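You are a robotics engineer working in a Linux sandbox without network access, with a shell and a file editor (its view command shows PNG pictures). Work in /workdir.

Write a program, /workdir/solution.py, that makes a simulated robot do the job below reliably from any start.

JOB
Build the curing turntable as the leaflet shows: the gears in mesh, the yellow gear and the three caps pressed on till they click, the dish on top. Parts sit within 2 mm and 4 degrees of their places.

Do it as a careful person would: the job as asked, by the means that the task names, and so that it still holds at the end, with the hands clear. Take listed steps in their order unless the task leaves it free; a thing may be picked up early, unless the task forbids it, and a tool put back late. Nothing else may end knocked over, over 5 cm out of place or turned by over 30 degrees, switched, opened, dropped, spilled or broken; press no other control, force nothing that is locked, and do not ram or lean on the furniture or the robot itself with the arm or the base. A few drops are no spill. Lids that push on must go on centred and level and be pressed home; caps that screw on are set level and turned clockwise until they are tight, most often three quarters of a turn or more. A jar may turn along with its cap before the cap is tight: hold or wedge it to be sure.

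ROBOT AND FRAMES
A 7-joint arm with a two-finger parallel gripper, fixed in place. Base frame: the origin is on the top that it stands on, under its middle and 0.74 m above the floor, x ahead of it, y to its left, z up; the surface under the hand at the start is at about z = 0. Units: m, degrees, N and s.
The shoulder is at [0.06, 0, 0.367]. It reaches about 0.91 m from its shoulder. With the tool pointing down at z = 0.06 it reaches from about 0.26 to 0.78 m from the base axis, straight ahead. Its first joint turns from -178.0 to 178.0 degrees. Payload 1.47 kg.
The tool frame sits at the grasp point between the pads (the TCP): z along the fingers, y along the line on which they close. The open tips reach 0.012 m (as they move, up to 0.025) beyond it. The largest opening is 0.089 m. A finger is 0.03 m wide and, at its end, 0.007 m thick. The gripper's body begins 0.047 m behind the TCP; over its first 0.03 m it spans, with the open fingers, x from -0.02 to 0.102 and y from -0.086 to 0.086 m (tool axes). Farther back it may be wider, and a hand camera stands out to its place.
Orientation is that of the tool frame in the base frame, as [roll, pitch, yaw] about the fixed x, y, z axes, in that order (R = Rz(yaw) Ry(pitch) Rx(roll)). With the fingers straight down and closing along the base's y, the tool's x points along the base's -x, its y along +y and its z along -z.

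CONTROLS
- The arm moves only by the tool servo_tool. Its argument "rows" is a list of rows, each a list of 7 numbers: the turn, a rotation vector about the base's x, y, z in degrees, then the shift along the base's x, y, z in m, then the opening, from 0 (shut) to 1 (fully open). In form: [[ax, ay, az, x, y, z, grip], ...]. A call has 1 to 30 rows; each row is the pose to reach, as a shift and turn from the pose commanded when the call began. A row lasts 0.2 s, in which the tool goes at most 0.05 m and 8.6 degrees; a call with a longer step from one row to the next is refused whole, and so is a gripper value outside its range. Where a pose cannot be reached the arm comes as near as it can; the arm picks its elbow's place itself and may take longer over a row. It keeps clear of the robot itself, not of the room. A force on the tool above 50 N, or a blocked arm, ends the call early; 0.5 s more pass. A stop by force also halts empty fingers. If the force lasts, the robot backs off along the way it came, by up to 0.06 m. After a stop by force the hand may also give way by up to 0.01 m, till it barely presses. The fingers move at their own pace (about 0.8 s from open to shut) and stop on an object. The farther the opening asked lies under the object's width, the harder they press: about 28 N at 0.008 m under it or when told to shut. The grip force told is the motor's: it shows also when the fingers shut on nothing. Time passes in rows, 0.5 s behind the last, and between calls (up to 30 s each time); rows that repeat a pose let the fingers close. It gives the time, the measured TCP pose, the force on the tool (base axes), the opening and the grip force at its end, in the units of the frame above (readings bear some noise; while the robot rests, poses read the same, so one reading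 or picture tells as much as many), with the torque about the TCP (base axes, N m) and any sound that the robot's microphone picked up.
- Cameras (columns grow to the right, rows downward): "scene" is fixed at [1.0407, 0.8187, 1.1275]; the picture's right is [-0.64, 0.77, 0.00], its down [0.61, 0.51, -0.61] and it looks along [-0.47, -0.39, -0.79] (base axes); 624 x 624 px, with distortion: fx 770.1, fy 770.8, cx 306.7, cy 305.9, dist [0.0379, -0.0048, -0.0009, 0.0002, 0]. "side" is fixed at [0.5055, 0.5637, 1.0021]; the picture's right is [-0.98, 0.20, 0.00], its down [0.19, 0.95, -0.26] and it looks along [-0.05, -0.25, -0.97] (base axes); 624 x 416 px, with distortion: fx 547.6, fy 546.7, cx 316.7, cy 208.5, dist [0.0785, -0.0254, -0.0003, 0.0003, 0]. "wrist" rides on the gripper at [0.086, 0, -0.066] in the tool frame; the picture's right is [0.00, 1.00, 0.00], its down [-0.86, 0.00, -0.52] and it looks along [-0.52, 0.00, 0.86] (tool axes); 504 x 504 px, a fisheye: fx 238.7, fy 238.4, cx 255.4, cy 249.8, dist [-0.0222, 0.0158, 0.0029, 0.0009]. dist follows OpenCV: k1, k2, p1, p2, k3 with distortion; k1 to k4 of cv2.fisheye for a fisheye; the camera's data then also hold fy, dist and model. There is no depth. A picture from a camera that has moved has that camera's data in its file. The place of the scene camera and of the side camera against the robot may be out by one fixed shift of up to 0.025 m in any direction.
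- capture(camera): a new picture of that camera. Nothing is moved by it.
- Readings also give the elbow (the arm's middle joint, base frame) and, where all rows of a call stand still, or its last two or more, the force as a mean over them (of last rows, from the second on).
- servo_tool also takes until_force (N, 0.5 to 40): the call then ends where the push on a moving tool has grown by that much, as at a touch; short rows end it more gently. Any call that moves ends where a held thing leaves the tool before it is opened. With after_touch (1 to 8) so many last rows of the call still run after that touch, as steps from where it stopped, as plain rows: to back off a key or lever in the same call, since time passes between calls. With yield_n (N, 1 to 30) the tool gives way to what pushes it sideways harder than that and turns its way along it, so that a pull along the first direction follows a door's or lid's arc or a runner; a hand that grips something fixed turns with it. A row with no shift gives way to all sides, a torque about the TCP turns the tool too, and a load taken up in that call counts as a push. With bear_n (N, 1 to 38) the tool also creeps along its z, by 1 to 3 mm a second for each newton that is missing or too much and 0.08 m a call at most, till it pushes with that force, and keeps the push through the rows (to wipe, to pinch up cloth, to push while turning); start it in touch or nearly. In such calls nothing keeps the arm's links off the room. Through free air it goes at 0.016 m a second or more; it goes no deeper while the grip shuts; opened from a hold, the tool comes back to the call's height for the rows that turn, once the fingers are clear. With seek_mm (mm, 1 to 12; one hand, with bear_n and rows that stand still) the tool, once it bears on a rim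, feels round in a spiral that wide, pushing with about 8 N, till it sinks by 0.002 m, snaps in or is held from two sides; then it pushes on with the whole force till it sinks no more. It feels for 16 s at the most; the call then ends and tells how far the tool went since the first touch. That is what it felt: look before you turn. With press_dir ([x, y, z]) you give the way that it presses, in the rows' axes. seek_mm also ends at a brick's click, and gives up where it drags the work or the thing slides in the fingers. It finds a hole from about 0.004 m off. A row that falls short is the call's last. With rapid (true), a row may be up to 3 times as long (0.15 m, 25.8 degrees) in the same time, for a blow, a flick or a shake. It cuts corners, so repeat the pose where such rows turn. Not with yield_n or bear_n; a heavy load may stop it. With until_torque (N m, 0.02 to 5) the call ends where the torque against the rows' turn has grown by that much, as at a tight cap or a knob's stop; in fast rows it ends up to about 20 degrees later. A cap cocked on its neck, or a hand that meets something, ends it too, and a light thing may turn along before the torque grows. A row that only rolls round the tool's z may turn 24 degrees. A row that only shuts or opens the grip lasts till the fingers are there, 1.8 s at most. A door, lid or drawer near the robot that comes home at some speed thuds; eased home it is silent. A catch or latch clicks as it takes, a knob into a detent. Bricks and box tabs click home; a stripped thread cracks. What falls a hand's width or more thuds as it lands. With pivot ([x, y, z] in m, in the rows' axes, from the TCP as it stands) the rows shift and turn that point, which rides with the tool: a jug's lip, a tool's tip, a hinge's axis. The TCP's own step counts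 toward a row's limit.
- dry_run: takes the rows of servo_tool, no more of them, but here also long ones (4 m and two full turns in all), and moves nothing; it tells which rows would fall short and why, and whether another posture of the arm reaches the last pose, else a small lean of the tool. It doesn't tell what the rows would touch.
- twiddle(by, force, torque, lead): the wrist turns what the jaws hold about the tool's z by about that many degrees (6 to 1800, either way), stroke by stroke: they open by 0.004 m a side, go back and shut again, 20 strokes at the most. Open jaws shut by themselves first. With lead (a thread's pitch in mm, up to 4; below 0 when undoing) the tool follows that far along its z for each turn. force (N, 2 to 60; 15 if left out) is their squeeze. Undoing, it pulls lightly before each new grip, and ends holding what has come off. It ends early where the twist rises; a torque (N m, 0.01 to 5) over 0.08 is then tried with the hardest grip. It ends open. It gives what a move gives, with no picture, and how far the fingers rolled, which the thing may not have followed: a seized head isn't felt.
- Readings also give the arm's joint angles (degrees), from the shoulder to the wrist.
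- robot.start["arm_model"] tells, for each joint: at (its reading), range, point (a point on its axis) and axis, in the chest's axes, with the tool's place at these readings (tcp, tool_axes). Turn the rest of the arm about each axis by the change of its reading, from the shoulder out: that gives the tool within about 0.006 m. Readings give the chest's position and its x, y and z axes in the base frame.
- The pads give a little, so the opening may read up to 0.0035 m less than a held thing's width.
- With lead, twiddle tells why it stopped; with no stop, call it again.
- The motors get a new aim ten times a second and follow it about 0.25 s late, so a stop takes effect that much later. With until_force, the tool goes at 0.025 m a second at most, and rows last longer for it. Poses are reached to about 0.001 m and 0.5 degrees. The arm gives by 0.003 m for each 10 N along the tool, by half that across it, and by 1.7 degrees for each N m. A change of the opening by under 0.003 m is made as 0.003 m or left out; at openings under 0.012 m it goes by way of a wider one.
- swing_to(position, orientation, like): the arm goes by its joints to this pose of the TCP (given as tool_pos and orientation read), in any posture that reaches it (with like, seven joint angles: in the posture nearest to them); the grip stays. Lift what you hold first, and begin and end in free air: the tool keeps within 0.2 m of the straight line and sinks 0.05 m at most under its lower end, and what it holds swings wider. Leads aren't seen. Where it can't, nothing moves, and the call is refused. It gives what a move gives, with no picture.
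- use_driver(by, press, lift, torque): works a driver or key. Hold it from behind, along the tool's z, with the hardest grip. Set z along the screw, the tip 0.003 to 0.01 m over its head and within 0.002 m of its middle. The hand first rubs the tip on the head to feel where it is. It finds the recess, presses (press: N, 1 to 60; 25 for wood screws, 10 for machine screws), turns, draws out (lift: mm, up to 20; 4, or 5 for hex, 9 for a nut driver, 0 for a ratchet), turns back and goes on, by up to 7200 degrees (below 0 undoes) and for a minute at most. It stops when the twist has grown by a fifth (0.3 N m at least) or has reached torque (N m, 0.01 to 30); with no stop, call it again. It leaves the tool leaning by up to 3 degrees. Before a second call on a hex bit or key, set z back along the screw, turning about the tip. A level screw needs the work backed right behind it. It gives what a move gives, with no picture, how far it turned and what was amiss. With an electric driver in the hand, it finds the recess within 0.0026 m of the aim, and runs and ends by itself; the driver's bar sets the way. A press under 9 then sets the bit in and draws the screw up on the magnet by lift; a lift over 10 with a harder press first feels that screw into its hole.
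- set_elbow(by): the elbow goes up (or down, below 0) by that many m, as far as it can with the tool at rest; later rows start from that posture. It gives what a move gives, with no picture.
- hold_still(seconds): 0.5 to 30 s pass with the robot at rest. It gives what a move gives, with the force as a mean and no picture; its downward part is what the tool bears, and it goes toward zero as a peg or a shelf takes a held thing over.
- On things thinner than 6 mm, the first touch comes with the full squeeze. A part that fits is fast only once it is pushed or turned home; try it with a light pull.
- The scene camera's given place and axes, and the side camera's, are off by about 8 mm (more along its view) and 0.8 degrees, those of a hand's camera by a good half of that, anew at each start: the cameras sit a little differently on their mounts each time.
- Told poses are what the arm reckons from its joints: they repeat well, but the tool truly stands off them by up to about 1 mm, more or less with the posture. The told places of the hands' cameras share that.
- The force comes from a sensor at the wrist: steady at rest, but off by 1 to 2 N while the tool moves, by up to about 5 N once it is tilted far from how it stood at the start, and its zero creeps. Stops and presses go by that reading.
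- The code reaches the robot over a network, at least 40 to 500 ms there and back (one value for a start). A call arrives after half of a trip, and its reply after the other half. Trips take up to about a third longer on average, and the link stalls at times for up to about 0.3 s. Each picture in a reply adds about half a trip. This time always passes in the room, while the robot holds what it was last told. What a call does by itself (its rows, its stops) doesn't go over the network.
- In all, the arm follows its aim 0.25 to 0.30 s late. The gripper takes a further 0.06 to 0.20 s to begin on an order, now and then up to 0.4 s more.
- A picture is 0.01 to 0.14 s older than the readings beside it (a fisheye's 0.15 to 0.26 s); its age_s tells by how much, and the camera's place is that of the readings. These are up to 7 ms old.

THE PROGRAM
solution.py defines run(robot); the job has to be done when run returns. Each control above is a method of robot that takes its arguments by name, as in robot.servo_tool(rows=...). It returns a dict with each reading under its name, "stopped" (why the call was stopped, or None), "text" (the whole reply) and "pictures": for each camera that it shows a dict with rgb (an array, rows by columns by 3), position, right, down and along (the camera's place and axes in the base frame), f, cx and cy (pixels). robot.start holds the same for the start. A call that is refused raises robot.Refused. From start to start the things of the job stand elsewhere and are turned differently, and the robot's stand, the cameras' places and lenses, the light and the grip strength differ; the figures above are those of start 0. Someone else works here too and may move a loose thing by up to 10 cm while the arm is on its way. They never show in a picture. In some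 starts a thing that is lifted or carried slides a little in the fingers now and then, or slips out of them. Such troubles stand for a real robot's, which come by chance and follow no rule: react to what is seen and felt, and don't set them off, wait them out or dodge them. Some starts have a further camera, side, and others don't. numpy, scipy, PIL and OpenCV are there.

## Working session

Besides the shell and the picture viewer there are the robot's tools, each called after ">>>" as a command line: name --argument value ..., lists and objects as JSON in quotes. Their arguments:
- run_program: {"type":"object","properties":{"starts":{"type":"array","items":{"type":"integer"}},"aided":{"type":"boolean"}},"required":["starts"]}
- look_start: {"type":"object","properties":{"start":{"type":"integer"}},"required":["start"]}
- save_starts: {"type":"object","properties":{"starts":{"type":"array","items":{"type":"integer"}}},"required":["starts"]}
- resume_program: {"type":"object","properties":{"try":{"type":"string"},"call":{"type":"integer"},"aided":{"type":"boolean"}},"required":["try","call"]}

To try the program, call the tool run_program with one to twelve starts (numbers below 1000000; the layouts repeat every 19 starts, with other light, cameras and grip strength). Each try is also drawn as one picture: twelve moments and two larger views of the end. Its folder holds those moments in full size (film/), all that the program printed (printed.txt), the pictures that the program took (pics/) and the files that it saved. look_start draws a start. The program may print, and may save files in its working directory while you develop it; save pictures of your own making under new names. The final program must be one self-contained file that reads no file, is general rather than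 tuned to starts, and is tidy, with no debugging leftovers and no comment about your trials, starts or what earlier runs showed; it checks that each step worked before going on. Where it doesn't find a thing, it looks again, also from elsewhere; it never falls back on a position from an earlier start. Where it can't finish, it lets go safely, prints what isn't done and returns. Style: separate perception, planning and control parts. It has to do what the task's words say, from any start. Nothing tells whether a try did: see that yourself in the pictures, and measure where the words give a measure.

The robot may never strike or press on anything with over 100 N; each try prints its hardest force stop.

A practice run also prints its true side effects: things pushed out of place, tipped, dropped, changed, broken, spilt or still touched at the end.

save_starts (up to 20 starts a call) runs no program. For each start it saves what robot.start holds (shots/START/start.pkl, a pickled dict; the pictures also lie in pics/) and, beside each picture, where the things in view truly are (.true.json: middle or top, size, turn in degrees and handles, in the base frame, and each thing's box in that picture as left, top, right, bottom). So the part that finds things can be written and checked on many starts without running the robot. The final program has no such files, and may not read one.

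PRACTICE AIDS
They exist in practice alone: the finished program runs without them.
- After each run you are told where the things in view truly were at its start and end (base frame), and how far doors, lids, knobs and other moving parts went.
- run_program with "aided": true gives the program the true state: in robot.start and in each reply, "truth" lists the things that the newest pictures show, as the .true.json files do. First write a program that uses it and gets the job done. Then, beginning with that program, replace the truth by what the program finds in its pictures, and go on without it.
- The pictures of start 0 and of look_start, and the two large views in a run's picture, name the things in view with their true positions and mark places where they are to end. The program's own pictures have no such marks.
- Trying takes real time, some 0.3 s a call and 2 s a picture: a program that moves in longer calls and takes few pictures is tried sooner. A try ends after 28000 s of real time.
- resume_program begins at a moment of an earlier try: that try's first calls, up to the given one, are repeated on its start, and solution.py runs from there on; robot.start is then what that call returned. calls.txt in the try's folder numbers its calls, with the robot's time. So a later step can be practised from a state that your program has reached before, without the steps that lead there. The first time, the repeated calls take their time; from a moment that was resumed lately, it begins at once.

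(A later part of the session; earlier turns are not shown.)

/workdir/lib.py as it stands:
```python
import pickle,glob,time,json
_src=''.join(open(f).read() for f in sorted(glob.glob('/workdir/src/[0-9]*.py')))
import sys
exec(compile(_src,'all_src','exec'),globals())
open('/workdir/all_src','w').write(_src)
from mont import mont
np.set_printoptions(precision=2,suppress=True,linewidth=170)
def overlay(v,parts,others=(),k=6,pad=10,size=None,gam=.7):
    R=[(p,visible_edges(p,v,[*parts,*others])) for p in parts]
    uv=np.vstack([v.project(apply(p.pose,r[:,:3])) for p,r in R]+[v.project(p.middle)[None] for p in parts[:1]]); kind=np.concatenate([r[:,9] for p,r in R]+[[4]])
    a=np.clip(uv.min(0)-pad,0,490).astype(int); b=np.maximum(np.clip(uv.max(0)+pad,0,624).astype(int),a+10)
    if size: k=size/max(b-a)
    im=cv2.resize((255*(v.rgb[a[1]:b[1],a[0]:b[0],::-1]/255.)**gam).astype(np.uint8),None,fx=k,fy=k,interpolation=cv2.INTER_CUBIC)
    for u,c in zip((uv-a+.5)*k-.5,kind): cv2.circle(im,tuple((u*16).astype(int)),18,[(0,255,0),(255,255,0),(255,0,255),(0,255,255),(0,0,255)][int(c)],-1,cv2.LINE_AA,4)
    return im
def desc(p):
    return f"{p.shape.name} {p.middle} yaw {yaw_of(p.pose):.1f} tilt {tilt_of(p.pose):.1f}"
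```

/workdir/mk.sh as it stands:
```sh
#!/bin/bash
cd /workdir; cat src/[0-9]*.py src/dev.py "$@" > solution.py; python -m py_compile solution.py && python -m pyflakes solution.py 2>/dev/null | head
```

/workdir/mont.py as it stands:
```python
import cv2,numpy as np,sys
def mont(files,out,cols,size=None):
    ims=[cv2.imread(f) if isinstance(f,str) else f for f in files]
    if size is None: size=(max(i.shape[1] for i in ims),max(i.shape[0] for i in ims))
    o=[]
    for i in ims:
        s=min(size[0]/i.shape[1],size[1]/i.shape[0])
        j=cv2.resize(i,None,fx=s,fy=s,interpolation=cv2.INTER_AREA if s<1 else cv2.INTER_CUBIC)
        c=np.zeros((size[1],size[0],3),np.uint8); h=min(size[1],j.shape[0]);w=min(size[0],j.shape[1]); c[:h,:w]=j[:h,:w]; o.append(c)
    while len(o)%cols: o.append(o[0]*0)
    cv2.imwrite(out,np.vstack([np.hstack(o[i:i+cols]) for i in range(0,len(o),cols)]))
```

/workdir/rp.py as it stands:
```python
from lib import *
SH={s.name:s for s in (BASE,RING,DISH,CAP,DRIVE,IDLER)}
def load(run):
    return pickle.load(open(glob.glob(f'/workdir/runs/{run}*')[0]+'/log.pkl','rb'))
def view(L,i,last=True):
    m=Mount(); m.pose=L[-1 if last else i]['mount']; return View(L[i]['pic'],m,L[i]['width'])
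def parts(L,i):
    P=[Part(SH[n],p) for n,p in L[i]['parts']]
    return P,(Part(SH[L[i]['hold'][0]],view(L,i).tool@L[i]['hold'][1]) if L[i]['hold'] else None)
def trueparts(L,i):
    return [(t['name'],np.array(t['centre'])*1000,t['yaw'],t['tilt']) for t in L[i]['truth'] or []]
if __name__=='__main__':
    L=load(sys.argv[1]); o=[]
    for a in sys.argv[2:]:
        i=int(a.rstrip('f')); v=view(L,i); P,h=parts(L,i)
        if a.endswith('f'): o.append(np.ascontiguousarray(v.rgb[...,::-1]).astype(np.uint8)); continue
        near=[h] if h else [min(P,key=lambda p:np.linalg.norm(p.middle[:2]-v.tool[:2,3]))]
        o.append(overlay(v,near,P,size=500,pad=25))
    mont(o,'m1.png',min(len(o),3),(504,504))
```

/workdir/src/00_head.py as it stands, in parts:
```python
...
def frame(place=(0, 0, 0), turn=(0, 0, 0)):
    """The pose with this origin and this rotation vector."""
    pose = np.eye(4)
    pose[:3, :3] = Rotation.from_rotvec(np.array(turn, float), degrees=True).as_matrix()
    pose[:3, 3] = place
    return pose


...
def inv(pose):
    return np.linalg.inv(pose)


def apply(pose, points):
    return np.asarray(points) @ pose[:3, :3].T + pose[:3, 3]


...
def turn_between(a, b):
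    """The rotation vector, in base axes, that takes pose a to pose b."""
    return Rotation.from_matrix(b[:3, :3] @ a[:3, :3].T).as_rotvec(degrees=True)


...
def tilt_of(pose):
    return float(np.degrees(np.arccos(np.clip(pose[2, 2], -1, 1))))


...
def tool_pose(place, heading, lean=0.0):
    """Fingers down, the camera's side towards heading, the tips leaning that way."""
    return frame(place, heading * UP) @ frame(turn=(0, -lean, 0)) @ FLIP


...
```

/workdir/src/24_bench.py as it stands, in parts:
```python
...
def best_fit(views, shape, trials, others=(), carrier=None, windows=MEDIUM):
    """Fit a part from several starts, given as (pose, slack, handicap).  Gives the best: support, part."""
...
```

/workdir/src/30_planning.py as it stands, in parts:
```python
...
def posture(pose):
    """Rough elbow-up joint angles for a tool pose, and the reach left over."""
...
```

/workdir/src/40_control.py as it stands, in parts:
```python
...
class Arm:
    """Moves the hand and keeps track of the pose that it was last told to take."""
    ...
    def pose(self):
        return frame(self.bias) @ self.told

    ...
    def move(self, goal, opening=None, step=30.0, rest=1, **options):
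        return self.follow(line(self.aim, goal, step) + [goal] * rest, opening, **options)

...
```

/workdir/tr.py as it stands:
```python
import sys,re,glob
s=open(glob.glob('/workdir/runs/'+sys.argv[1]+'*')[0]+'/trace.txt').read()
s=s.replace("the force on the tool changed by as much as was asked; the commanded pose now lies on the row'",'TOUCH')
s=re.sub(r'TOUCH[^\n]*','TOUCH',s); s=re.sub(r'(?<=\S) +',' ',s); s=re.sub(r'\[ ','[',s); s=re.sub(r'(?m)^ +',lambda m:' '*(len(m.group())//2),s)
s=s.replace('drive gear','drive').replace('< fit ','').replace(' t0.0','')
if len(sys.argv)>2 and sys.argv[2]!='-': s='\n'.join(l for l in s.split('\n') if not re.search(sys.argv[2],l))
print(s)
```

View /workdir/m1.png

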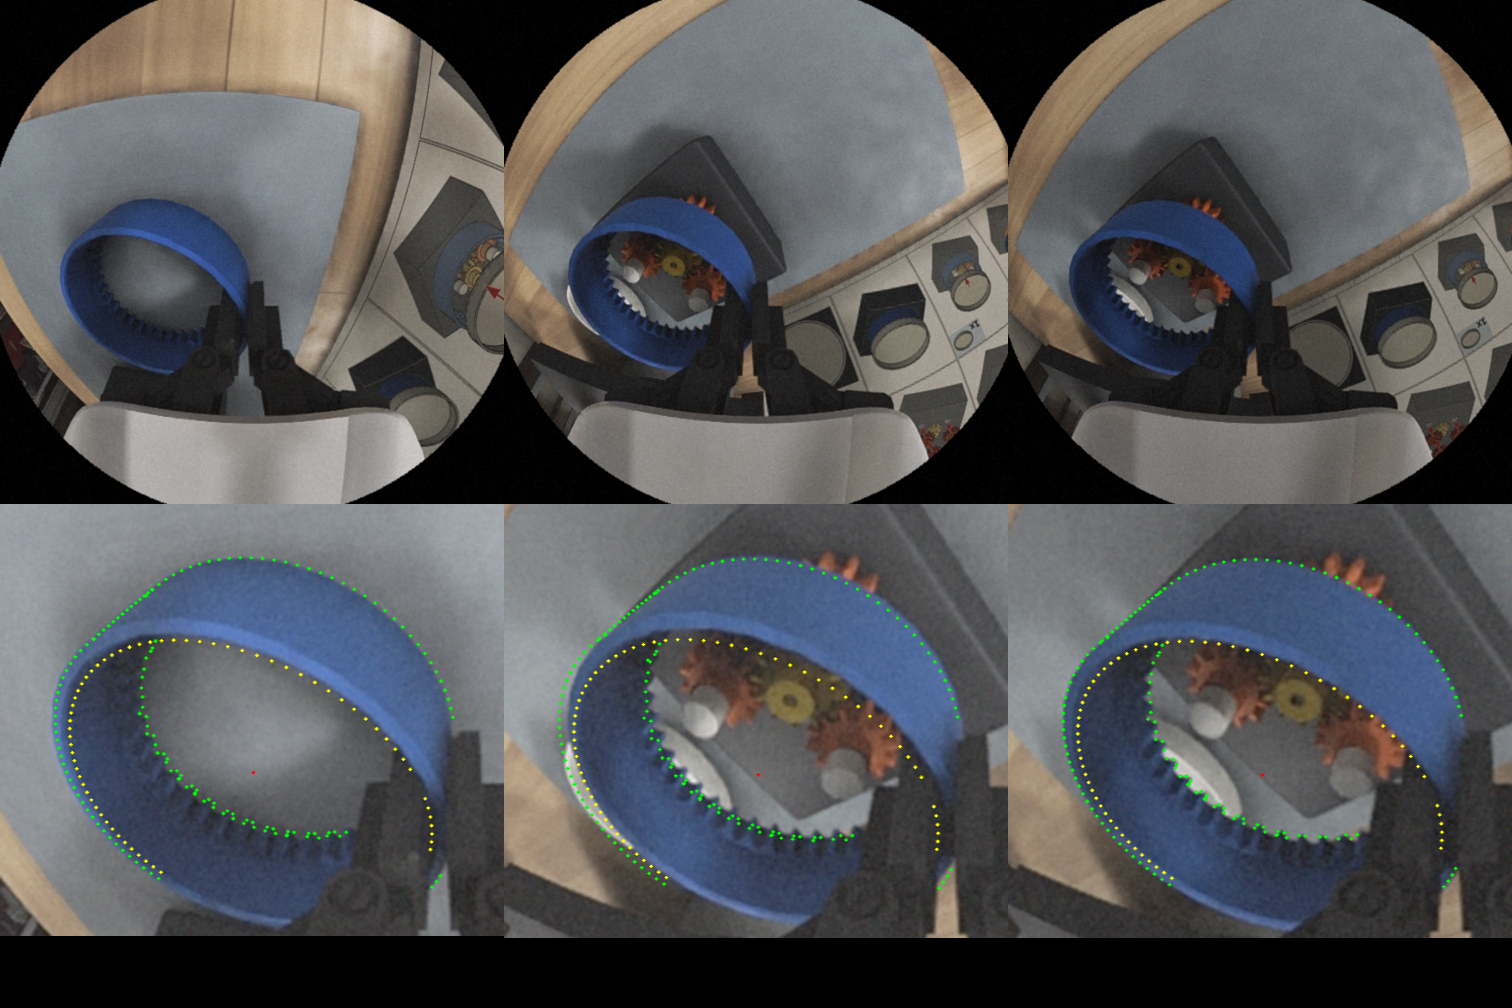

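```bash
cd /workdir; python tr.py 011_start18 - | awk '/lower 2.02/{f=1} f' | grep -v 'stopped in row . *: the force' | cut -c1-150 | head -34; echo; python tr.py 011_start4 - | awk '/install ring/{f=1} f' | grep -v 'stopped in row . *: the force' | cut -c1-150 | head -80
```

```text
  < lower 2.02
  ! insert Failure('the ring stopped short of its seat')
 > recover ring@0
  > set_down 
   < plan_set_down [442.2 -203.9 47.9] h-30 l1
   #474 836.6 [442.1 -203.6 62. ] F [-0.1 -0.4 -0.8] T [0.05, -0.04, 0.04] w6.0
    #475 838.0 [442.3 -203.7 61.7] F [-0.1 -0.4 -0.8] T [0.04, -0.04, 0.04] w6.0
    #476 841.0 [442.7 -204. 53.5] F [-0.1 -0.4 0.5] T [0.13, 0.04, 0.03] w6.0 stopped in row 10: the force on the tool changed by as much as was asked
    #477 842.4 [442.7 -204. 53.5] F [-0.2 -0.4 0.4] T [0.13, 0.02, 0.03] w6.0
    #478 844.0 [442.8 -204.1 53.4] F [-0.4 -0.4 1.8] T [0.2, 0.08, 0.04] w6.0
    #479 845.6 [442.7 -204. 53.5] F [0. -0.6 0.4] T [0.13, 0.02, 0.02] w6.0
   < lower 5.49
   > release 
    #480 847.6 [442.7 -204. 53.5] F [-0. -0.5 -0.3] T [0.1, -0.04, 0.02] w18.7
    #481 849.4 [442.3 -204. 78.3] F [-0.1 -0.6 -0.3] T [0.1, -0.04, 0.02] w18.7
  < set_down ring[467.8 -159.7 31.2] y16.2 t0.9
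  > locate_base 
   < track_base (v69, v70) base[351.4 -18.8 46.5] y134.5 0.74
  < locate_base (v69, v70)
  > survey 
   (v71, v72, v73, v74) board[365.7 -4.3 4. ] y134.6 0.82
   < candidates ((0.84, ring[469.7 -160.3 24.5] y0.0))
   < candidates ((0.69, dish[213.7 91.7 19.5] y0.0))
 > fetch ring
  > inspect ring[469.7 -160.3 24.5] y0.0
    < candidates ((0.88, ring[470.7 -159.3 24.5] y0.0))
    < best_fit (0.70, ring[468. -160.1 24.9] y6.6 t0.3)
    (v75, v76) ring[467.9 -160.1 24.5] y6.6 0.69
   < examine True
  > take ring[467.9 -160.1 24.5] y6.6
   < plan_grasp ([436.6 -199.5 46.7] h-38 l0, hold[-0. -50.32 38.74] ax[-0. -0. -1.] )
   #510 902.2 [436.8 -199. 72. ] F [-0.1 -0.5 -0.3] T [0.07, -0.04, 0.02] w20.0
   (v77) ring[467.9 -159.8 24.5] y6.5 0.76
   #512 905.9 [436.7 -198.9 46.9] F [-0.1 -0.6 -0.2] T [0.1, -0.03, 0.02] w20.0

> install ring@0
 > fetch ring
  > inspect ring[524.9 226.8 24.5] y0.0
    < candidates ((0.94, ring[525.9 223.8 24.5] y0.0))
    < best_fit (0.75, ring[523.7 223.8 25. ] y0.2 t0.2)
    (v70, v71) ring[523.6 223.8 24.5] y0.2 0.74
   < examine True
  > take ring[523.6 223.8 24.5] y0.2
   < plan_grasp ([536.8 175.2 46.7] h15 l0, hold[0. -50.32 38.74] ax[0. -0. -1.] )
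   #377 635.1 [536.7 175.2 71.6] F [0.1 -0.4 -0.1] T [0.07, 0.03, -0.01] w19.1
   (v72) ring[523.3 223.7 24.5] y0.4 0.70
   #379 638.6 [536.7 175.4 47. ] F [0. -0.6 0.1] T [0.09, 0.0, -0.01] w19.1
   #380 640.4 [536.6 175.3 46.9] F [0.2 -0.8 -0.1] T [0.09, 0.01, 0.0] w6.0
   > measure_hold v73 (1.50, 1.50, 0.10, 0.30, 0.30, 3)
    (v73) ring[522.5 224.3 24.6] y1.1 t0.5 0.68
   < measure_hold ring[522.5 224.3 24.6] y1.1 t0.5
   #382 642.4 [536.6 175.5 66.3] F [0.3 -0.2 -1. ] T [0.0, 0.03, -0.01] w6.0
 > insert ring@0
  > hover ring@0
   < plan_fitting [367.7 241.7 99.2] h96 l1
   #385 647.4 [368.2 241.6 136.7] F [0.1 -0.5 -0.5] T [0.08, -0.02, 0.0] w6.0
   > measure_hold v74 (1, 1, 0.30, 0.50, 0.50, 3)
    (v74) ring[317.5 235.5 113.5] y82.1 t0.6 0.73
   < measure_hold ring[317.5 235.5 113.5] y82.1 t0.6
   < track_base (v74) base[316.9 235.5 46.5] y99.1 0.76
   < plan_fitting [367.3 241.2 99.9] h96 l1
   #387 649.4 [367.4 240.6 137.6] F [0. -0.2 -0.7] T [0.03, -0.03, -0.01] w6.0
  < hover [367.3 241.2 99.9] h96 l1
   #388 650.6 [367.4 240.7 137.4] F [0. -0.3 -0.7] T [0.05, -0.04, -0.01] w6.0
   #389 657.5 [367.8 241.4 100.3] F [-0.2 -0.6 1.1] T [0.0, 0.1, 0.0] w6.0
   #391 660.4 [367.4 240.8 99.4] F [0.1 -0.2 0.7] T [-0.02, 0.11, -0.03] w6.0
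   #392 661.9 [367.4 240.8 99. ] F [0.2 0. 2.1] T [-0.1, 0.19, -0.03] w6.0
   #393 663.3 [367.6 240.9 98.9] F [-0.5 -0.4 4.9] T [0.1, 0.18, 0.0] w6.0
   #394 664.7 [366.6 241.4 99.2] F [0.3 -0.8 0.9] T [-0.02, 0.12, 0.03] w6.0
  < lower -1.06
  > release 
   #395 666.6 [366.7 241.5 99.3] F [-0. -0.5 -0.2] T [0.07, 0.02, -0.01] w18.9
   #396 668.2 [366.7 240.9 124.4] F [-0.3 -0.3 0. ] T [0.05, -0.04, 0.0] w18.9
 > verify ring@0
  #397 670.0 [366.9 241.3 134.7] F [0. -0.4 -0.1] T [0.06, 0.0, -0.01] w60.0
  < track_base (v75) base[316.8 235.3 46.5] y99.2 0.77
  (v75) ring[316.3 235.6 76.4] y82.4 t1.3 local[0.05 0.66 51.93] 0.75
> install dish@0
 > fetch dish
  > inspect dish[172.9 222.8 19.5] y0.0
    < candidates ((0.56, dish[174.7 220.6 19.5] y0.0))
    < best_fit (0.93, dish[174.1 221.8 19.2] y4.0 t0.1)
    (v76, v77) dish[174.1 221.8 19.5] y4.0 0.91
   < examine True
  > take dish[174.1 221.8 19.5] y4.0
   < plan_grasp ([184.5 275.3 44.1] h169 l0, hold[0. -54.54 36.13] ax[0. -0. -1.] )
   #407 686.2 [184.5 275.2 68.7] F [0.1 -0.7 0. ] T [0.09, 0.01, -0.02] w17.7
   (v78) dish[174.8 221.4 19.5] y4.0 0.82
   #409 689.5 [185.2 275.2 44. ] F [0.1 -0.3 0. ] T [0.05, 0.01, -0.01] w17.7
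   #410 691.3 [185.1 275.2 44. ] F [0.2 -0.4 0.1] T [0.1, -0.03, 0.01] w4.8
   > measure_hold v79 (1.50, 1.50, 0.10, 0.30, 0.30, 3)
    (v79) dish[175.8 221.1 19.3] y4.4 t0.4 0.86
   < measure_hold dish[175.8 221.1 19.3] y4.4 t0.4
   #412 693.1 [185.1 274.6 64.1] F [0. -0.4 -0.5] T [0.09, 0.0, 0.0] w4.8
 > insert dish@0
  > hover dish@0
   < plan_fitting [348.9 190.9 123.2] h35 l0
   #415 699.0 [349.8 191. 139. ] F [1.7 -0.2 2.1] T [0.25, -0.04, -0.13] w3.9
   > measure_hold v80 (1, 1, 0.30, 0.50, 0.50, 3)
    (v80) dish[318. 235.7 114.5] y-130.1 t0.4 0.23
    ! measure_hold Failure('the dish has shifted in the fingers')
   ! hover Failure('the dish has shifted in the fingers')
  ! insert Failure('the dish has shifted in the fingers')
 > recover dish@0
  #417 700.7 [349.6 190.9 138.8] F [1.8 0. 1.9] T [0.22, -0.08, -0.15] w3.9
  > set_down 
   < plan_set_down [538.3 181.7 44.5] h30 l0
   #420 706.2 [539.9 180. 60.7] F [-0.6 -3.5 5.1] T [0.2, 0.03, 0.03] w4.4
    #421 707.5 [539.9 180.1 60.7] F [-0.4 -3.4 5. ] T [0.21, 0.03, 0.02] w4.4
    #423 710.6 [540.9 179.8 58.4] F [-0.6 0. 1.6] T [0.16, 0.05, 0.02] w4.4
    #425 713.3 [541.1 179.6 58.4] F [-0.7 0.2 1.6] T [0.18, 0.08, 0.03] w4.4
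    #427 716.1 [541.2 179.6 58.6] F [-0.9 0.2 1.3] T [0.16, -0.01, 0.03] w4.4
    #429 718.9 [541.5 179.7 59. ] F [-0.7 -0.3 1.9] T [0.19, 0.0, 0.03] w4.4
    #431 721.8 [541.3 179.9 59.4] F [-0.1 -0.9 1.8] T [0.18, -0.01, -0.02] w4.4
    #433 724.6 [541.4 179.9 59.2] F [0.1 -1.6 2.5] T [0.18, 0.04, 0.0] w4.4
```

```bash
cd /workdir; python rp.py 011_start4 74f 75f 76f 79f 80f 82f
```

```text
(no output)
```

View /workdir/m1.png

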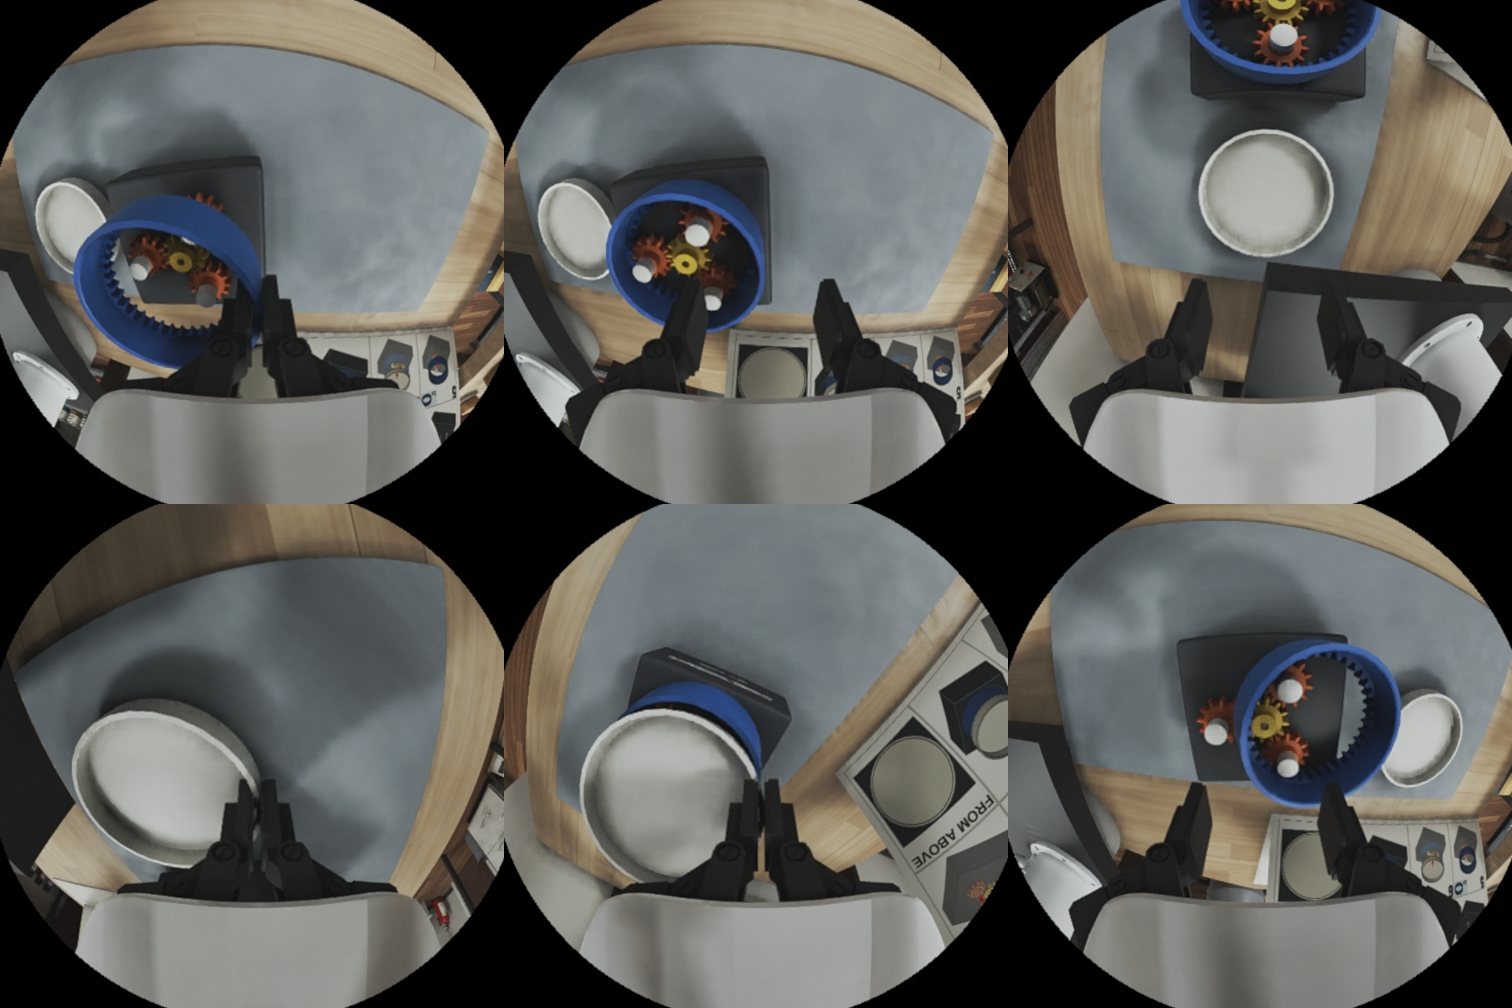

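```bash
cd /workdir; cat > a2.py <<'E'
from rp import *
o=[]
for r,i in [('011_start4',80),('011_start18',57),('011_start18',68),('011_start18',78),('011_start10',81),('011_start3',33),('011_start11',39)]:
    L=load(r); e=L[i]
    if not e['hold']: print('no hold',r,i); continue
    v=view(L,i); P,h=parts(L,i); sh=h.shape; H0=e['hold'][1]
    tip=np.array([0,0,18.])
    t0=time.time()
    tr=[(v.tool@frame(tip+[0,0,dz],(0,a,0))@frame(-tip)@H0,[3,1,3,3,5,5],0) for a in range(-24,25,8) for dz in (0,5)]
    s,p=best_fit([v],sh,tr,P,windows=(8,6,4,3,2,1.5,1.5))
    H=inv(v.tool)@p.pose; M=H@inv(H0)
    print(r,i,sh.name,f'{s:.2f}','tip moved',apply(M,tip)-tip,'turn',turn_between(H0,H),'mid',H[:3,3]-H0[:3,3],round(time.time()-t0,1))
    o.append(overlay(v,[p],P,size=500,pad=25))
mont(o,'m1.png',3,(504,504))
E
python a2.py; python tr.py 011_start3 - | sed -n 175,275p | grep -v 'stopped in row . *: the force' | cut -c1-150 | awk '!/^ *#/ || n++<14' | head -50;  python tr.py 011_start10 - | awk '/install dish/{f=1} f' | head -24 | cut -c1-150
```

```text
011_start4 80 dish 0.82 tip moved [-10.66  -0.43   1.6 ] turn [  4.44 -23.15   6.76] mid [-10.48  -1.75  -3.03] 0.8
011_start18 57 ring 0.77 tip moved [-1.68 -0.04  4.05] turn [ 0.13 -0.85  1.66] mid [-0.51 -0.07  3.94] 2.0
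011_start18 68 ring 0.74 tip moved [ 0.22 -0.05  0.55] turn [ 0.31 -0.38 -0.21] mid [-0.1  -0.16  0.27] 1.9
011_start18 78 ring 0.73 tip moved [ 0.43 -0.93  1.34] turn [ 1.03 -1.19 -1.1 ] mid [-0.96 -1.28  0.42] 1.8
011_start10 81 dish 0.90 tip moved [-0.34 -0.11 -0.99] turn [-0.07  0.17  0.12] mid [-0.4  -0.08 -1.06] 0.8
011_start3 33 idler 0.47 tip moved [0.3  1.84 2.19] turn [  3.11 -23.14  -7.6 ] mid [-6.86  1.31  0.9 ] 0.7
011_start11 39 cap 0.52 tip moved [-0.69  0.13  0.47] turn [2.26 2.01 0.05] mid [-0.36 -0.24  0.49] 0.4
   #157 269.2 [422. -138.3 56.1] F [0.6 0.6 -0.2] T [-0.1, 0.08, 0.01] w13.3
 > insert idler@3
  > hover idler@3
   < plan_fitting [281.4 -417.1 97. ] h-29 l0
   #158 270.1 [422. -138.4 63.5] F [0.4 0.5 -0.5] T [-0.07, 0.05, 0.01] w0.0 stopped in row 1: the held thing left the tool; the commanded pose is now
   #160 274.7 [281.5 -417.2 128.6] F [0.5 0.6 -0.3] T [-0.09, 0.07, 0.0] w0.0
   > measure_hold v33 (1, 1, 0.30, 0.50, 0.50, 3)
    (v33) idler[281.7 -417. 101.9] y89.3 t0.1 0.37
   < measure_hold idler[281.7 -417. 101.9] y89.3 t0.1
   < track_base (v33) base[252.8 -408.3 46.5] y13.7 0.79
   < plan_fitting [281.3 -417.1 97. ] h-25 l0
   #162 276.4 [281.4 -417.2 128.7] F [0.3 0.7 -0.4] T [-0.1, 0.05, 0.01] w0.0
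  < hover [281.3 -417.1 97. ] h-25 l0
   #163 277.6 [281.4 -417.2 128.7] F [0.3 0.6 -0.4] T [-0.08, 0.05, 0.0] w0.0
   #164 282.0 [281.3 -417.2 109.5] F [0.1 0.8 0.3] T [-0.09, 0.04, 0.0] w0.0 stopped in row 18: the force on the tool changed by as much as was asked;
   #165 283.2 [281.3 -417.3 109.5] F [0.2 0.6 0.1] T [-0.08, 0.04, 0.0] w0.0
   #167 285.8 [281.4 -417.3 109.5] F [0.5 0.5 0.1] T [-0.07, 0.05, 0.0] w0.0
   #169 288.4 [281.4 -417.4 109.5] F [0.4 0.5 0. ] T [-0.07, 0.06, 0.01] w0.0
   #171 291.1 [281.4 -417.5 109.5] F [0.5 0.5 0. ] T [-0.09, 0.09, 0.0] w0.0
   #173 293.7 [281.4 -417.5 109.5] F [0.4 0.6 0.1] T [-0.09, 0.06, 0.0] w0.0
   #175 296.3 [281.5 -417.5 109.5] F [0.4 0.6 0. ] T [-0.09, 0.04, 0.0] w0.0
   #177 298.9 [281.5 -417.6 109.5] F [0.3 0.6 0. ] T [-0.08, 0.05, 0.0] w0.0
   #179 301.6 [281.5 -417.7 109.5] F [0.5 0.4 -0. ] T [-0.07, 0.04, 0.0] w0.0
  < lower 12.59
  ! insert Failure('the idler stopped short of its seat')
 > recover idler@3
  > locate_base 
   < track_base (v34, v35) base[252.7 -408.7 46.5] y13.6 0.85
  < locate_base (v34, v35)
  > survey 
   (v36, v37, v38, v39) board[248.9 -412. 4. ] y90.5 0.90
   < candidates ((0.96, ring[208.9 -588. 16.5] y0.0))
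   < candidates ((0.57, dish[204.9 -236. 19.5] y0.0))
   < candidates ((0.98, idler[421.4 -142. 9. ] y0.0))
   < candidates ((0.79, cap[336.4 -617. 13.5] y0.0), (0.73, cap[401.4 -477. 5.5] y0.0), (0.58, cap[148.9 -662. 13.5] y0.0), (0.41, cap[-6.1 -754.5 5.5
 > fetch idler
  > inspect idler[421.4 -142. 9. ] y0.0
    < candidates ((0.95, idler[421.6 -139.3 9. ] y0.0))
    < best_fit (0.78, idler[421.1 -139.9 9.1] y-4.9 t1.0)
    (v40, v41) idler[421.1 -139.8 9. ] y-5.1 0.76
   < examine True
  > take idler[421.1 -139.8 9. ] y-5.1
   < plan_grasp ([421.1 -139.8 36. ] h-110 l0, hold[-0. 0. 35.99] ax[0. -0. -1.] )
   (v42) idler[421.3 -139.5 9. ] y-5.4 0.76
   > measure_hold v43 (1.50, 1.50, 0.10, 0.30, 0.30, 3)
    (v43) idler[421.3 -139.3 9.3] y-4.6 t0.2 0.73
   < measure_hold idler[421.3 -139.3 9.3] y-4.6 t0.2
> install dish@0
 > fetch dish
  > inspect dish[223.8 101.7 19.5] y0.0
    < candidates ((0.63, dish[221.6 99.5 19.5] y0.0))
    < best_fit (0.94, dish[223.8 101.2 19.8] y0.4 t0.3)
    (v78, v79) dish[223.7 101.2 19.5] y1.6 0.94
   < examine True
  > take dish[223.7 101.2 19.5] y1.6
   < plan_grasp ([208.2 153.5 44.1] h17 l0, hold[0. 54.54 36.13] ax[-0. -0. -1.] )
   #430 728.1 [207.8 153.7 69. ] F [-0.6 0.3 0.4] T [-0.05, -0.1, 0.02] w17.2
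   (v80) dish[223.5 100.8 19.5] y2.2 0.90
   #432 731.4 [207.6 152.9 44.7] F [-0.5 0.2 0.4] T [-0.04, -0.08, 0.02] w17.2
   #433 733.3 [207.5 152.7 43.3] F [-0.5 0.4 0.4] T [-0.03, -0.07, 0.02] w4.3
   > measure_hold v81 (1.50, 1.50, 0.10, 0.30, 0.30, 3)
    (v81) dish[222.9 99.7 19.1] y1.3 t0.6 0.86
   < measure_hold dish[222.9 99.7 19.1] y1.3 t0.6
   #435 735.5 [207.1 152.6 64. ] F [-0.5 0.3 -0.1] T [-0.05, -0.09, 0.02] w0.0 stopped in row 3: the held thing left the tool; the commanded pose is n
   ! take Failure('the arm was stopped on its way')
  ! fetch Failure('the arm was stopped on its way')
 > recover dish@0
  #436 736.7 [207.2 152.7 63.9] F [-0.4 0.3 -0. ] T [-0.07, -0.06, 0.02] w0.0
  > locate_base 
   < track_base (v82, v83) base[375.3 -28.9 46.5] y147.6 0.69
  < locate_base (v82, v83)
```

View /workdir/m1.png

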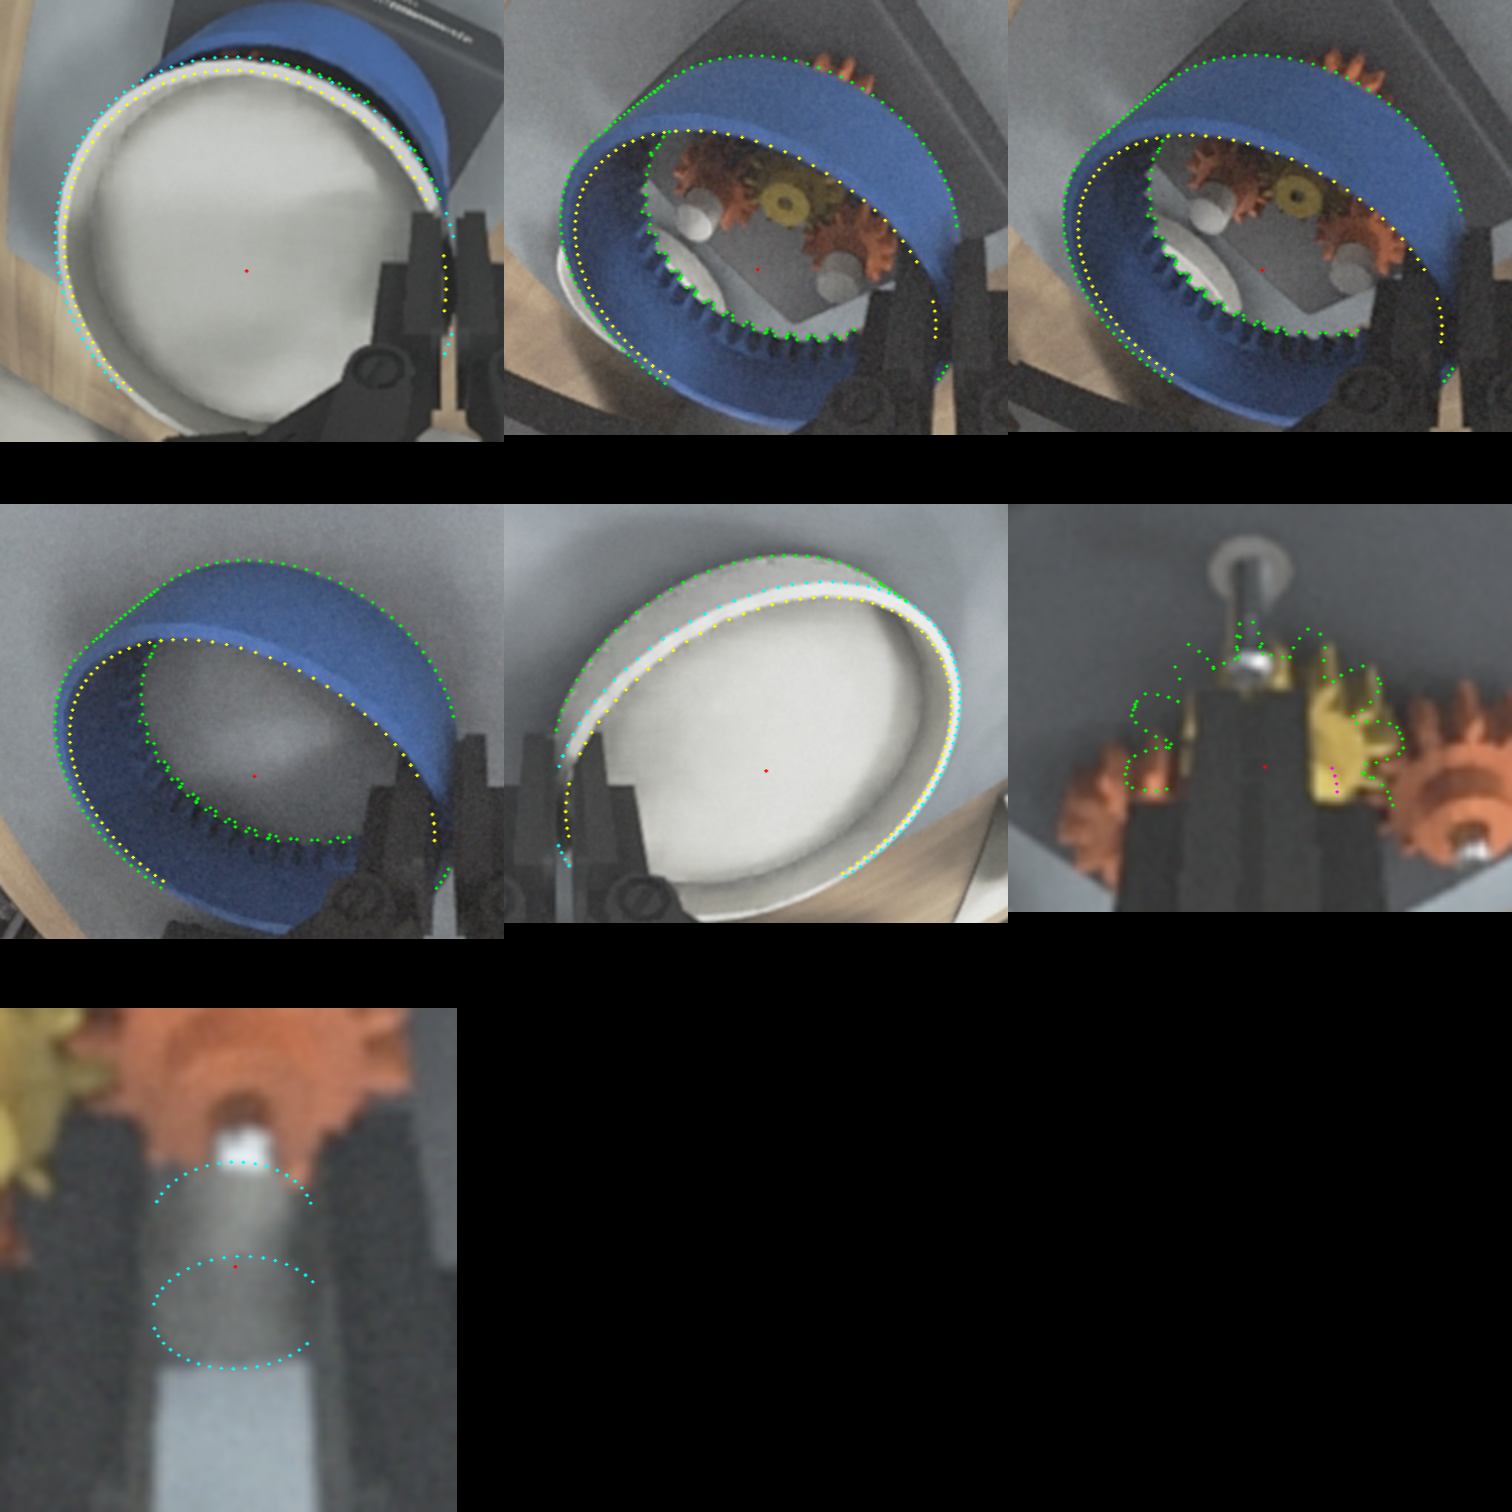

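```bash
cd /workdir; cat > a3.py <<'E'
from lib import *
for P in [tool_pose((354.1,-300.9,145),-60,40),tool_pose((354.5,-297.8,145),-60,35),tool_pose((354.5,-297.8,145),-60,30),tool_pose((354.5,-297.8,40),-60,40),tool_pose((275,0,145),0,0),tool_pose((290,0,145),0,0),tool_pose((395,0,280),0,0),tool_pose((400,0,370),0,0),tool_pose((290,0,370),0,0)]:
    print(P[:3,3],np.round(posture(P)[0]),round(posture(P)[1]))
ims=[cv2.imread(f) for f in sorted(glob.glob('shots/11/pics/*scene.png')+glob.glob('shots/11/pics/*side.png'))]
ims+= [cv2.imread('runs/011_start11/film/00_0s.png'),cv2.imread('runs/011_start9/film.png')]
print([i.shape for i in ims])
mont(ims[:-1],'m1.png',2,(700,624))
E
python a3.py; python tr.py 011_start9 - | sed -n 160,180p | cut -c1-150; python -c "
import pickle
s=pickle.load(open('/workdir/shots/11/start.pkl','rb')); print(s['text'][:700])"
```

```text
[ 354.1 -300.9  145. ] [-37.  16.   0. 164.   0. -38.  29.] 427
[ 354.5 -297.8  145. ] [-38.  12.   0. 163.   0. -28.  26.] 421
[ 354.5 -297.8  145. ] [-39.   9.   0. 161.   0. -18.  24.] 411
[ 354.5 -297.8   40. ] [ -37.   45.    0. -206.    0.  303.   29.] 374
[275.   0. 145.] [  0. -30.   0. 180.   0.  31.   0.] 508
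[290.   0. 145.] [  0. -26.   0. 177.   0.  29.   0.] 493
[395.   0. 280.] [  0. -23.   0. 148.   0.  55.   0.] 345
[400.   0. 370.] [  0. -27.   0. 135.   0.  71.   0.] 286
[290.   0. 370.] [  0. -51.   0. 150.   0.  81.   0.] 356
[(624, 624, 3), (416, 624, 3), (400, 640, 3), (1000, 1280, 3)]
    (v29, v30) idler[251. 332.6 9. ] y-66.9 0.73
   < examine True
  > take idler[251. 332.6 9. ] y-66.9
   < plan_grasp ([251. 332.6 36. ] h-37 l0, hold[0. 0. 35.99] ax[0. -0. -1.] )
   #143 242.9 [250.8 332.8 61.2] F [-0.1 0.6 0.2] T [-0.08, -0.02, 0.01] w28.1
   (v31) idler[250.7 333.1 9. ] y-66.4 0.77
   #145 246.0 [251.1 332.8 36. ] F [-0.2 0.5 0.3] T [-0.07, -0.02, 0.01] w28.1
   #146 247.6 [251. 332.8 36.1] F [-0.2 0.5 0.3] T [-0.08, -0.02, 0.01] w16.1
   > measure_hold v32 (1.50, 1.50, 0.10, 0.30, 0.30, 3)
    (v32) idler[250.6 333.5 9.5] y-67.6 t0.1 0.56
   < measure_hold idler[250.6 333.5 9.5] y-67.6 t0.1
   #148 249.2 [250.6 332.6 56.1] F [0.1 0.3 0.5] T [-0.04, 0.01, 0.02] w16.1
 > insert idler@3
  > hover idler@3
   < plan_fitting [349.9 2.6 97. ] h79 l0
   #150 252.7 [314.1 257.4 147.3] F [0.5 -1.4 0.9] T [0.15, 0.02, 0.02] w0.0 heard: thud, thud stopped: the held thing left the tool; the commanded po
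   ! hover Failure('the arm was stopped on its way')
  ! insert Failure('the arm was stopped on its way')
 > recover idler@3
  #151 253.8 [311.5 260.2 146.9] F [-0. 0.6 0.3] T [-0.08, 0.0, 0.01] w0.0 heard: thud
  > locate_base 
clock: 0.0
tool_pos: [0.3466, -0.3069, 0.3082]
orientation: [-180.0, 0.0, 180.0]
contact_force: [0.0, 0.0, 0.0]
wrist_torque: [0.0, 0.0, 0.0]
width: 0.0887
gripper_force: 0.1
joint angles: [-51.0, -8.2, 3.9, 129.1, 0.6, 59.1, 132.5]
elbow: [0.0691, -0.006, 0.665]
chest position: [0.0001, 0.0001, 0.3669]
chest axes: [[1.0, 0.0, 0.0], [0.0, 1.0, 0.0], [0.0, 0.0, 1.0]]
```

View /workdir/m1.png

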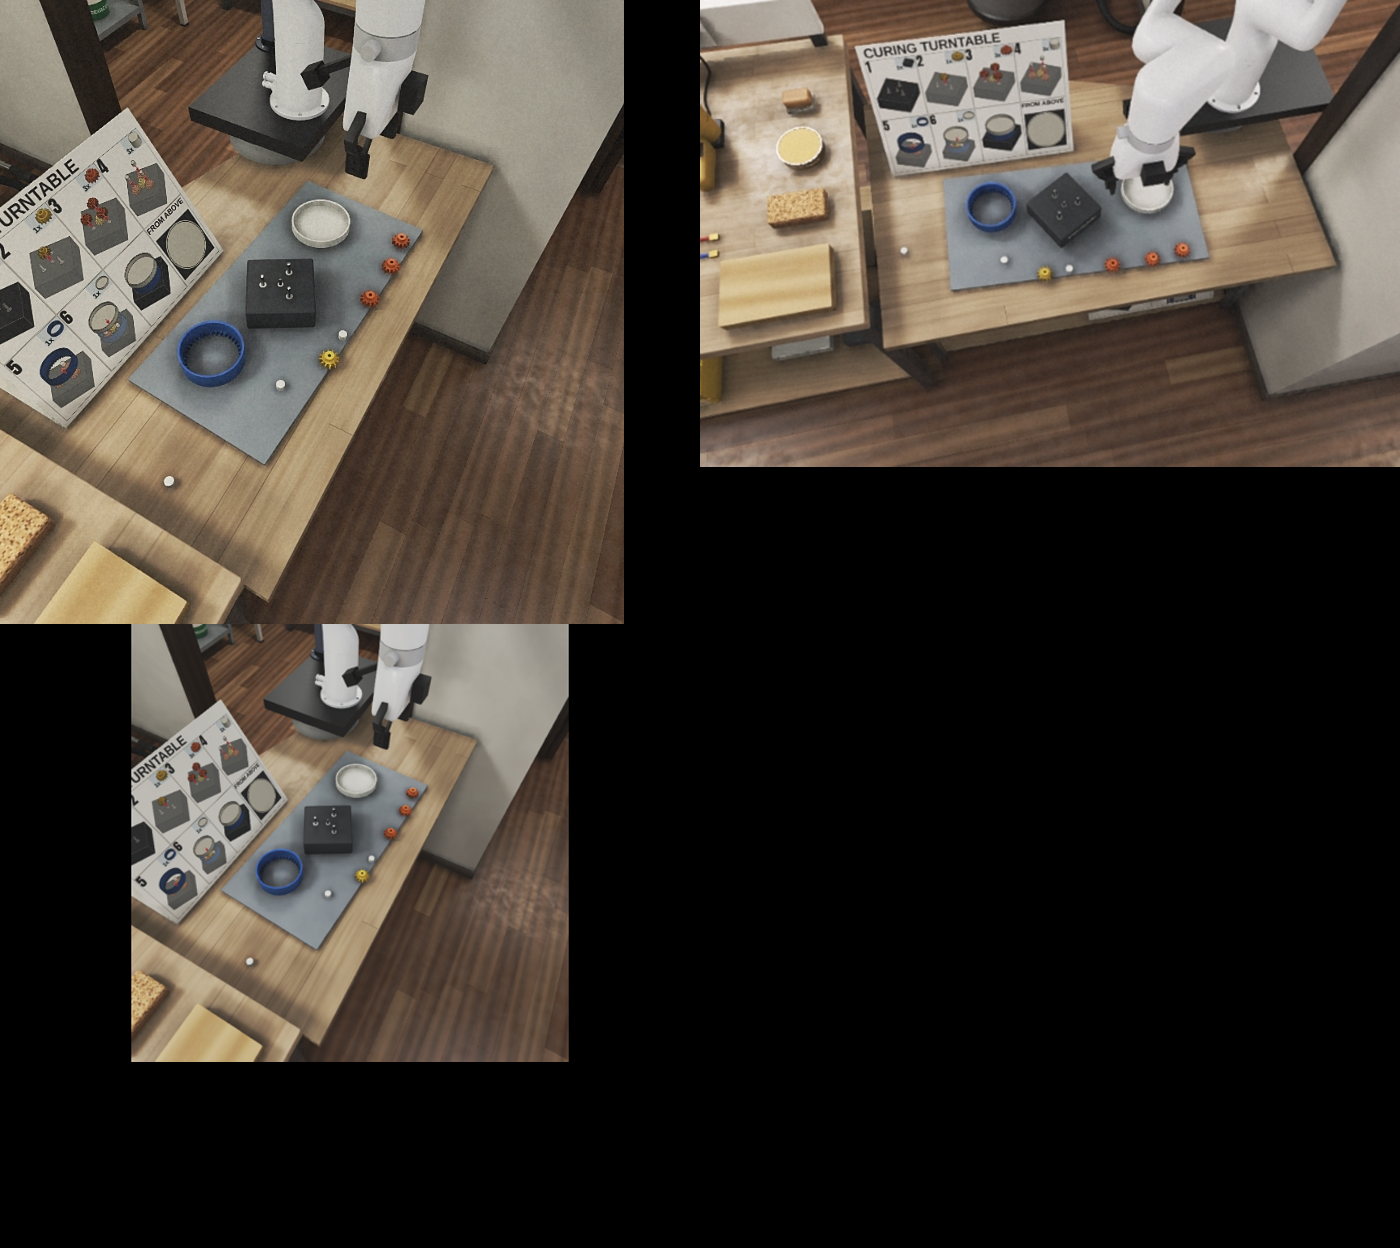

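```bash
cd /workdir; python -c "
import pickle
s=pickle.load(open('/workdir/shots/11/start.pkl','rb')); 
m=s['arm_model']; print(str(m)[:1800])"
cat > exp5.py <<'E'

def run(robot):
    arm=Arm(robot); arm.opening=0; arm.bias[:]=0; arm.aim=arm.pose
    def show(): print(np.round(arm.pose[:3,3]),round(180-tilt_of(arm.pose)),arm.reply['joint angles'],arm.reply['elbow'],np.round(posture(arm.pose)[0]),arm.reply['stopped'])
    show()
    for l in (7,14,21,28,34,40):
        arm.move(tool_pose((354.1,-300.9,145),-60,l),rest=0); show()
E
./mk.sh exp5.py
```

```text
{'at': [-50.97, -8.19, 3.86, 129.11, 0.61, 59.07, 132.52], 'range': [[-175.0, 175.0], [-116.0, 118.0], [-175.0, 175.0], [-3.0, 181.0], [-175.0, 175.0], [-95.0, 178.0], [-175.0, 175.0]], 'point': [[0.06, 0.0, 0.0], [0.06, 0.0, 0.0], [0.0337, 0.0324, 0.29], [0.0691, -0.0056, 0.2975], [0.2953, -0.2509, 0.1879], [0.2953, -0.2509, 0.1879], [0.3466, -0.3069, 0.0909]], 'axis': [[0.0, 0.0, 1.0], [0.7768, 0.6297, 0.0], [-0.0897, 0.1106, 0.9898], [0.7331, 0.6801, -0.0096], [0.5798, -0.6322, -0.514], [0.7368, 0.6761, -0.0005], [-0.0004, -0.0002, -1.0]], 'slides': [False, False, False, False, False, False, False], 'tcp': [0.3465, -0.307, -0.0589], 'tool_axes': [[-1.0, -0.0003, 0.0004], [-0.0003, 1.0, -0.0002], [-0.0004, -0.0002, -1.0]]}
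```

>>> resume_program --try "011_start11" --call 317

```text
start 11: the program ran to its end; ended at 569 s after 6 calls; force stops 0; side effects: turntable cap2 is still touched; picture: runs/012_start11/film.png
truly, at the start (base frame, m): turntable base middle [0.253, -0.417, 0.047], turned 120.0 degrees; orange idler gear middle [0.39, -0.337, 0.017], turned 0.0 degrees; orange idler gear middle [0.393, -0.25, 0.017], turned 13.0 degrees; orange idler gear middle [0.385, -0.182, 0.017], turned -53.0 degrees; blue ring gear middle [0.211, -0.572, 0.025], turned 87.0 degrees; white drip dish middle [0.23, -0.222, 0.02], turned 87.0 degrees; yellow drive gear middle [0.383, -0.483, 0.017], turned -175.0 degrees; white axle cap middle [0.337, -0.564, 0.014], turned 87.0 degrees; white axle cap middle [0.382, -0.43, 0.014], turned 171.0 degrees; white axle cap middle [0.271, -0.774, 0.006], turned -159.0 degrees; turntable kit board middle [0.261, -0.399, 0.004], turned 87.0 degrees
truly, at the end (base frame, m): turntable base middle [0.253, -0.418, 0.047], turned 120.0 degrees; orange idler gear middle [0.227, -0.433, 0.07], turned 107.0 degrees; orange idler gear middle [0.279, -0.433, 0.07], turned 76.0 degrees; orange idler gear middle [0.253, -0.388, 0.07], turned -44.0 degrees; blue ring gear middle [0.211, -0.572, 0.025], turned 87.0 degrees; white drip dish middle [0.231, -0.223, 0.02], turned 87.0 degrees; yellow drive gear middle [0.253, -0.418, 0.07], turned -151.0 degrees; white axle cap middle [0.279, -0.433, 0.084], turned 177.0 degrees; white axle cap middle [0.227, -0.433, 0.084], turned -125.0 degrees; white axle cap middle [0.357, -0.305, 0.119], turned -146.0 degrees; turntable kit board middle [0.261, -0.4, 0.004], turned 87.0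 degrees
[ 354. -302.  145.] 0 [-47.6, 10.1, 1.8, 139.0, -1.0, 31.0, 15.1] [0.131, -0.075, 0.646] [-46.  10.   0. 139.   0.  31.  14.] None
[ 354. -301.  145.] 7 [-46.3, 7.6, 0.7, 145.5, -4.7, 19.9, 18.9] [0.1232, -0.0649, 0.6511] [-45.   8.   0. 146.   0.  20.  15.] None
[ 354. -302.  145.] 14 [-43.1, 6.5, -3.7, 150.3, -16.3, 9.8, 29.1] [0.1201, -0.0608, 0.652] [-43.   6.   0. 151.   0.   9.  17.] None
[ 353. -302.  145.] 21 [-24.8, 7.5, -26.9, 152.7, -44.7, -0.6, 53.6] [0.1269, -0.0571, 0.6509] [-42.   7.   0. 156.   0.  -3.  19.] None
[ 354. -301.  145.] 28 [18.0, 24.7, -72.7, 152.2, -63.6, -19.9, 79.5] [0.205, -0.0059, 0.6268] [-41.   9.   0. 160.   0. -15.  22.] None
[ 354. -302.  145.] 34 [26.0, 39.2, -77.8, 157.0, -49.2, -34.4, 75.2] [0.2569, 0.0389, 0.5871] [-39.  12.   0. 162.   0. -26.  24.] None
[ 355. -300.  144.] 36 [25.6, 38.5, -75.0, 159.3, -40.4, -35.8, 68.7] [0.2561, 0.038, 0.588] [-39.  13.   0. 163.   0. -30.  26.] stopped in row 1: the arm was blocked (upper arm on something outside); the commanded pose is now the measured one
```

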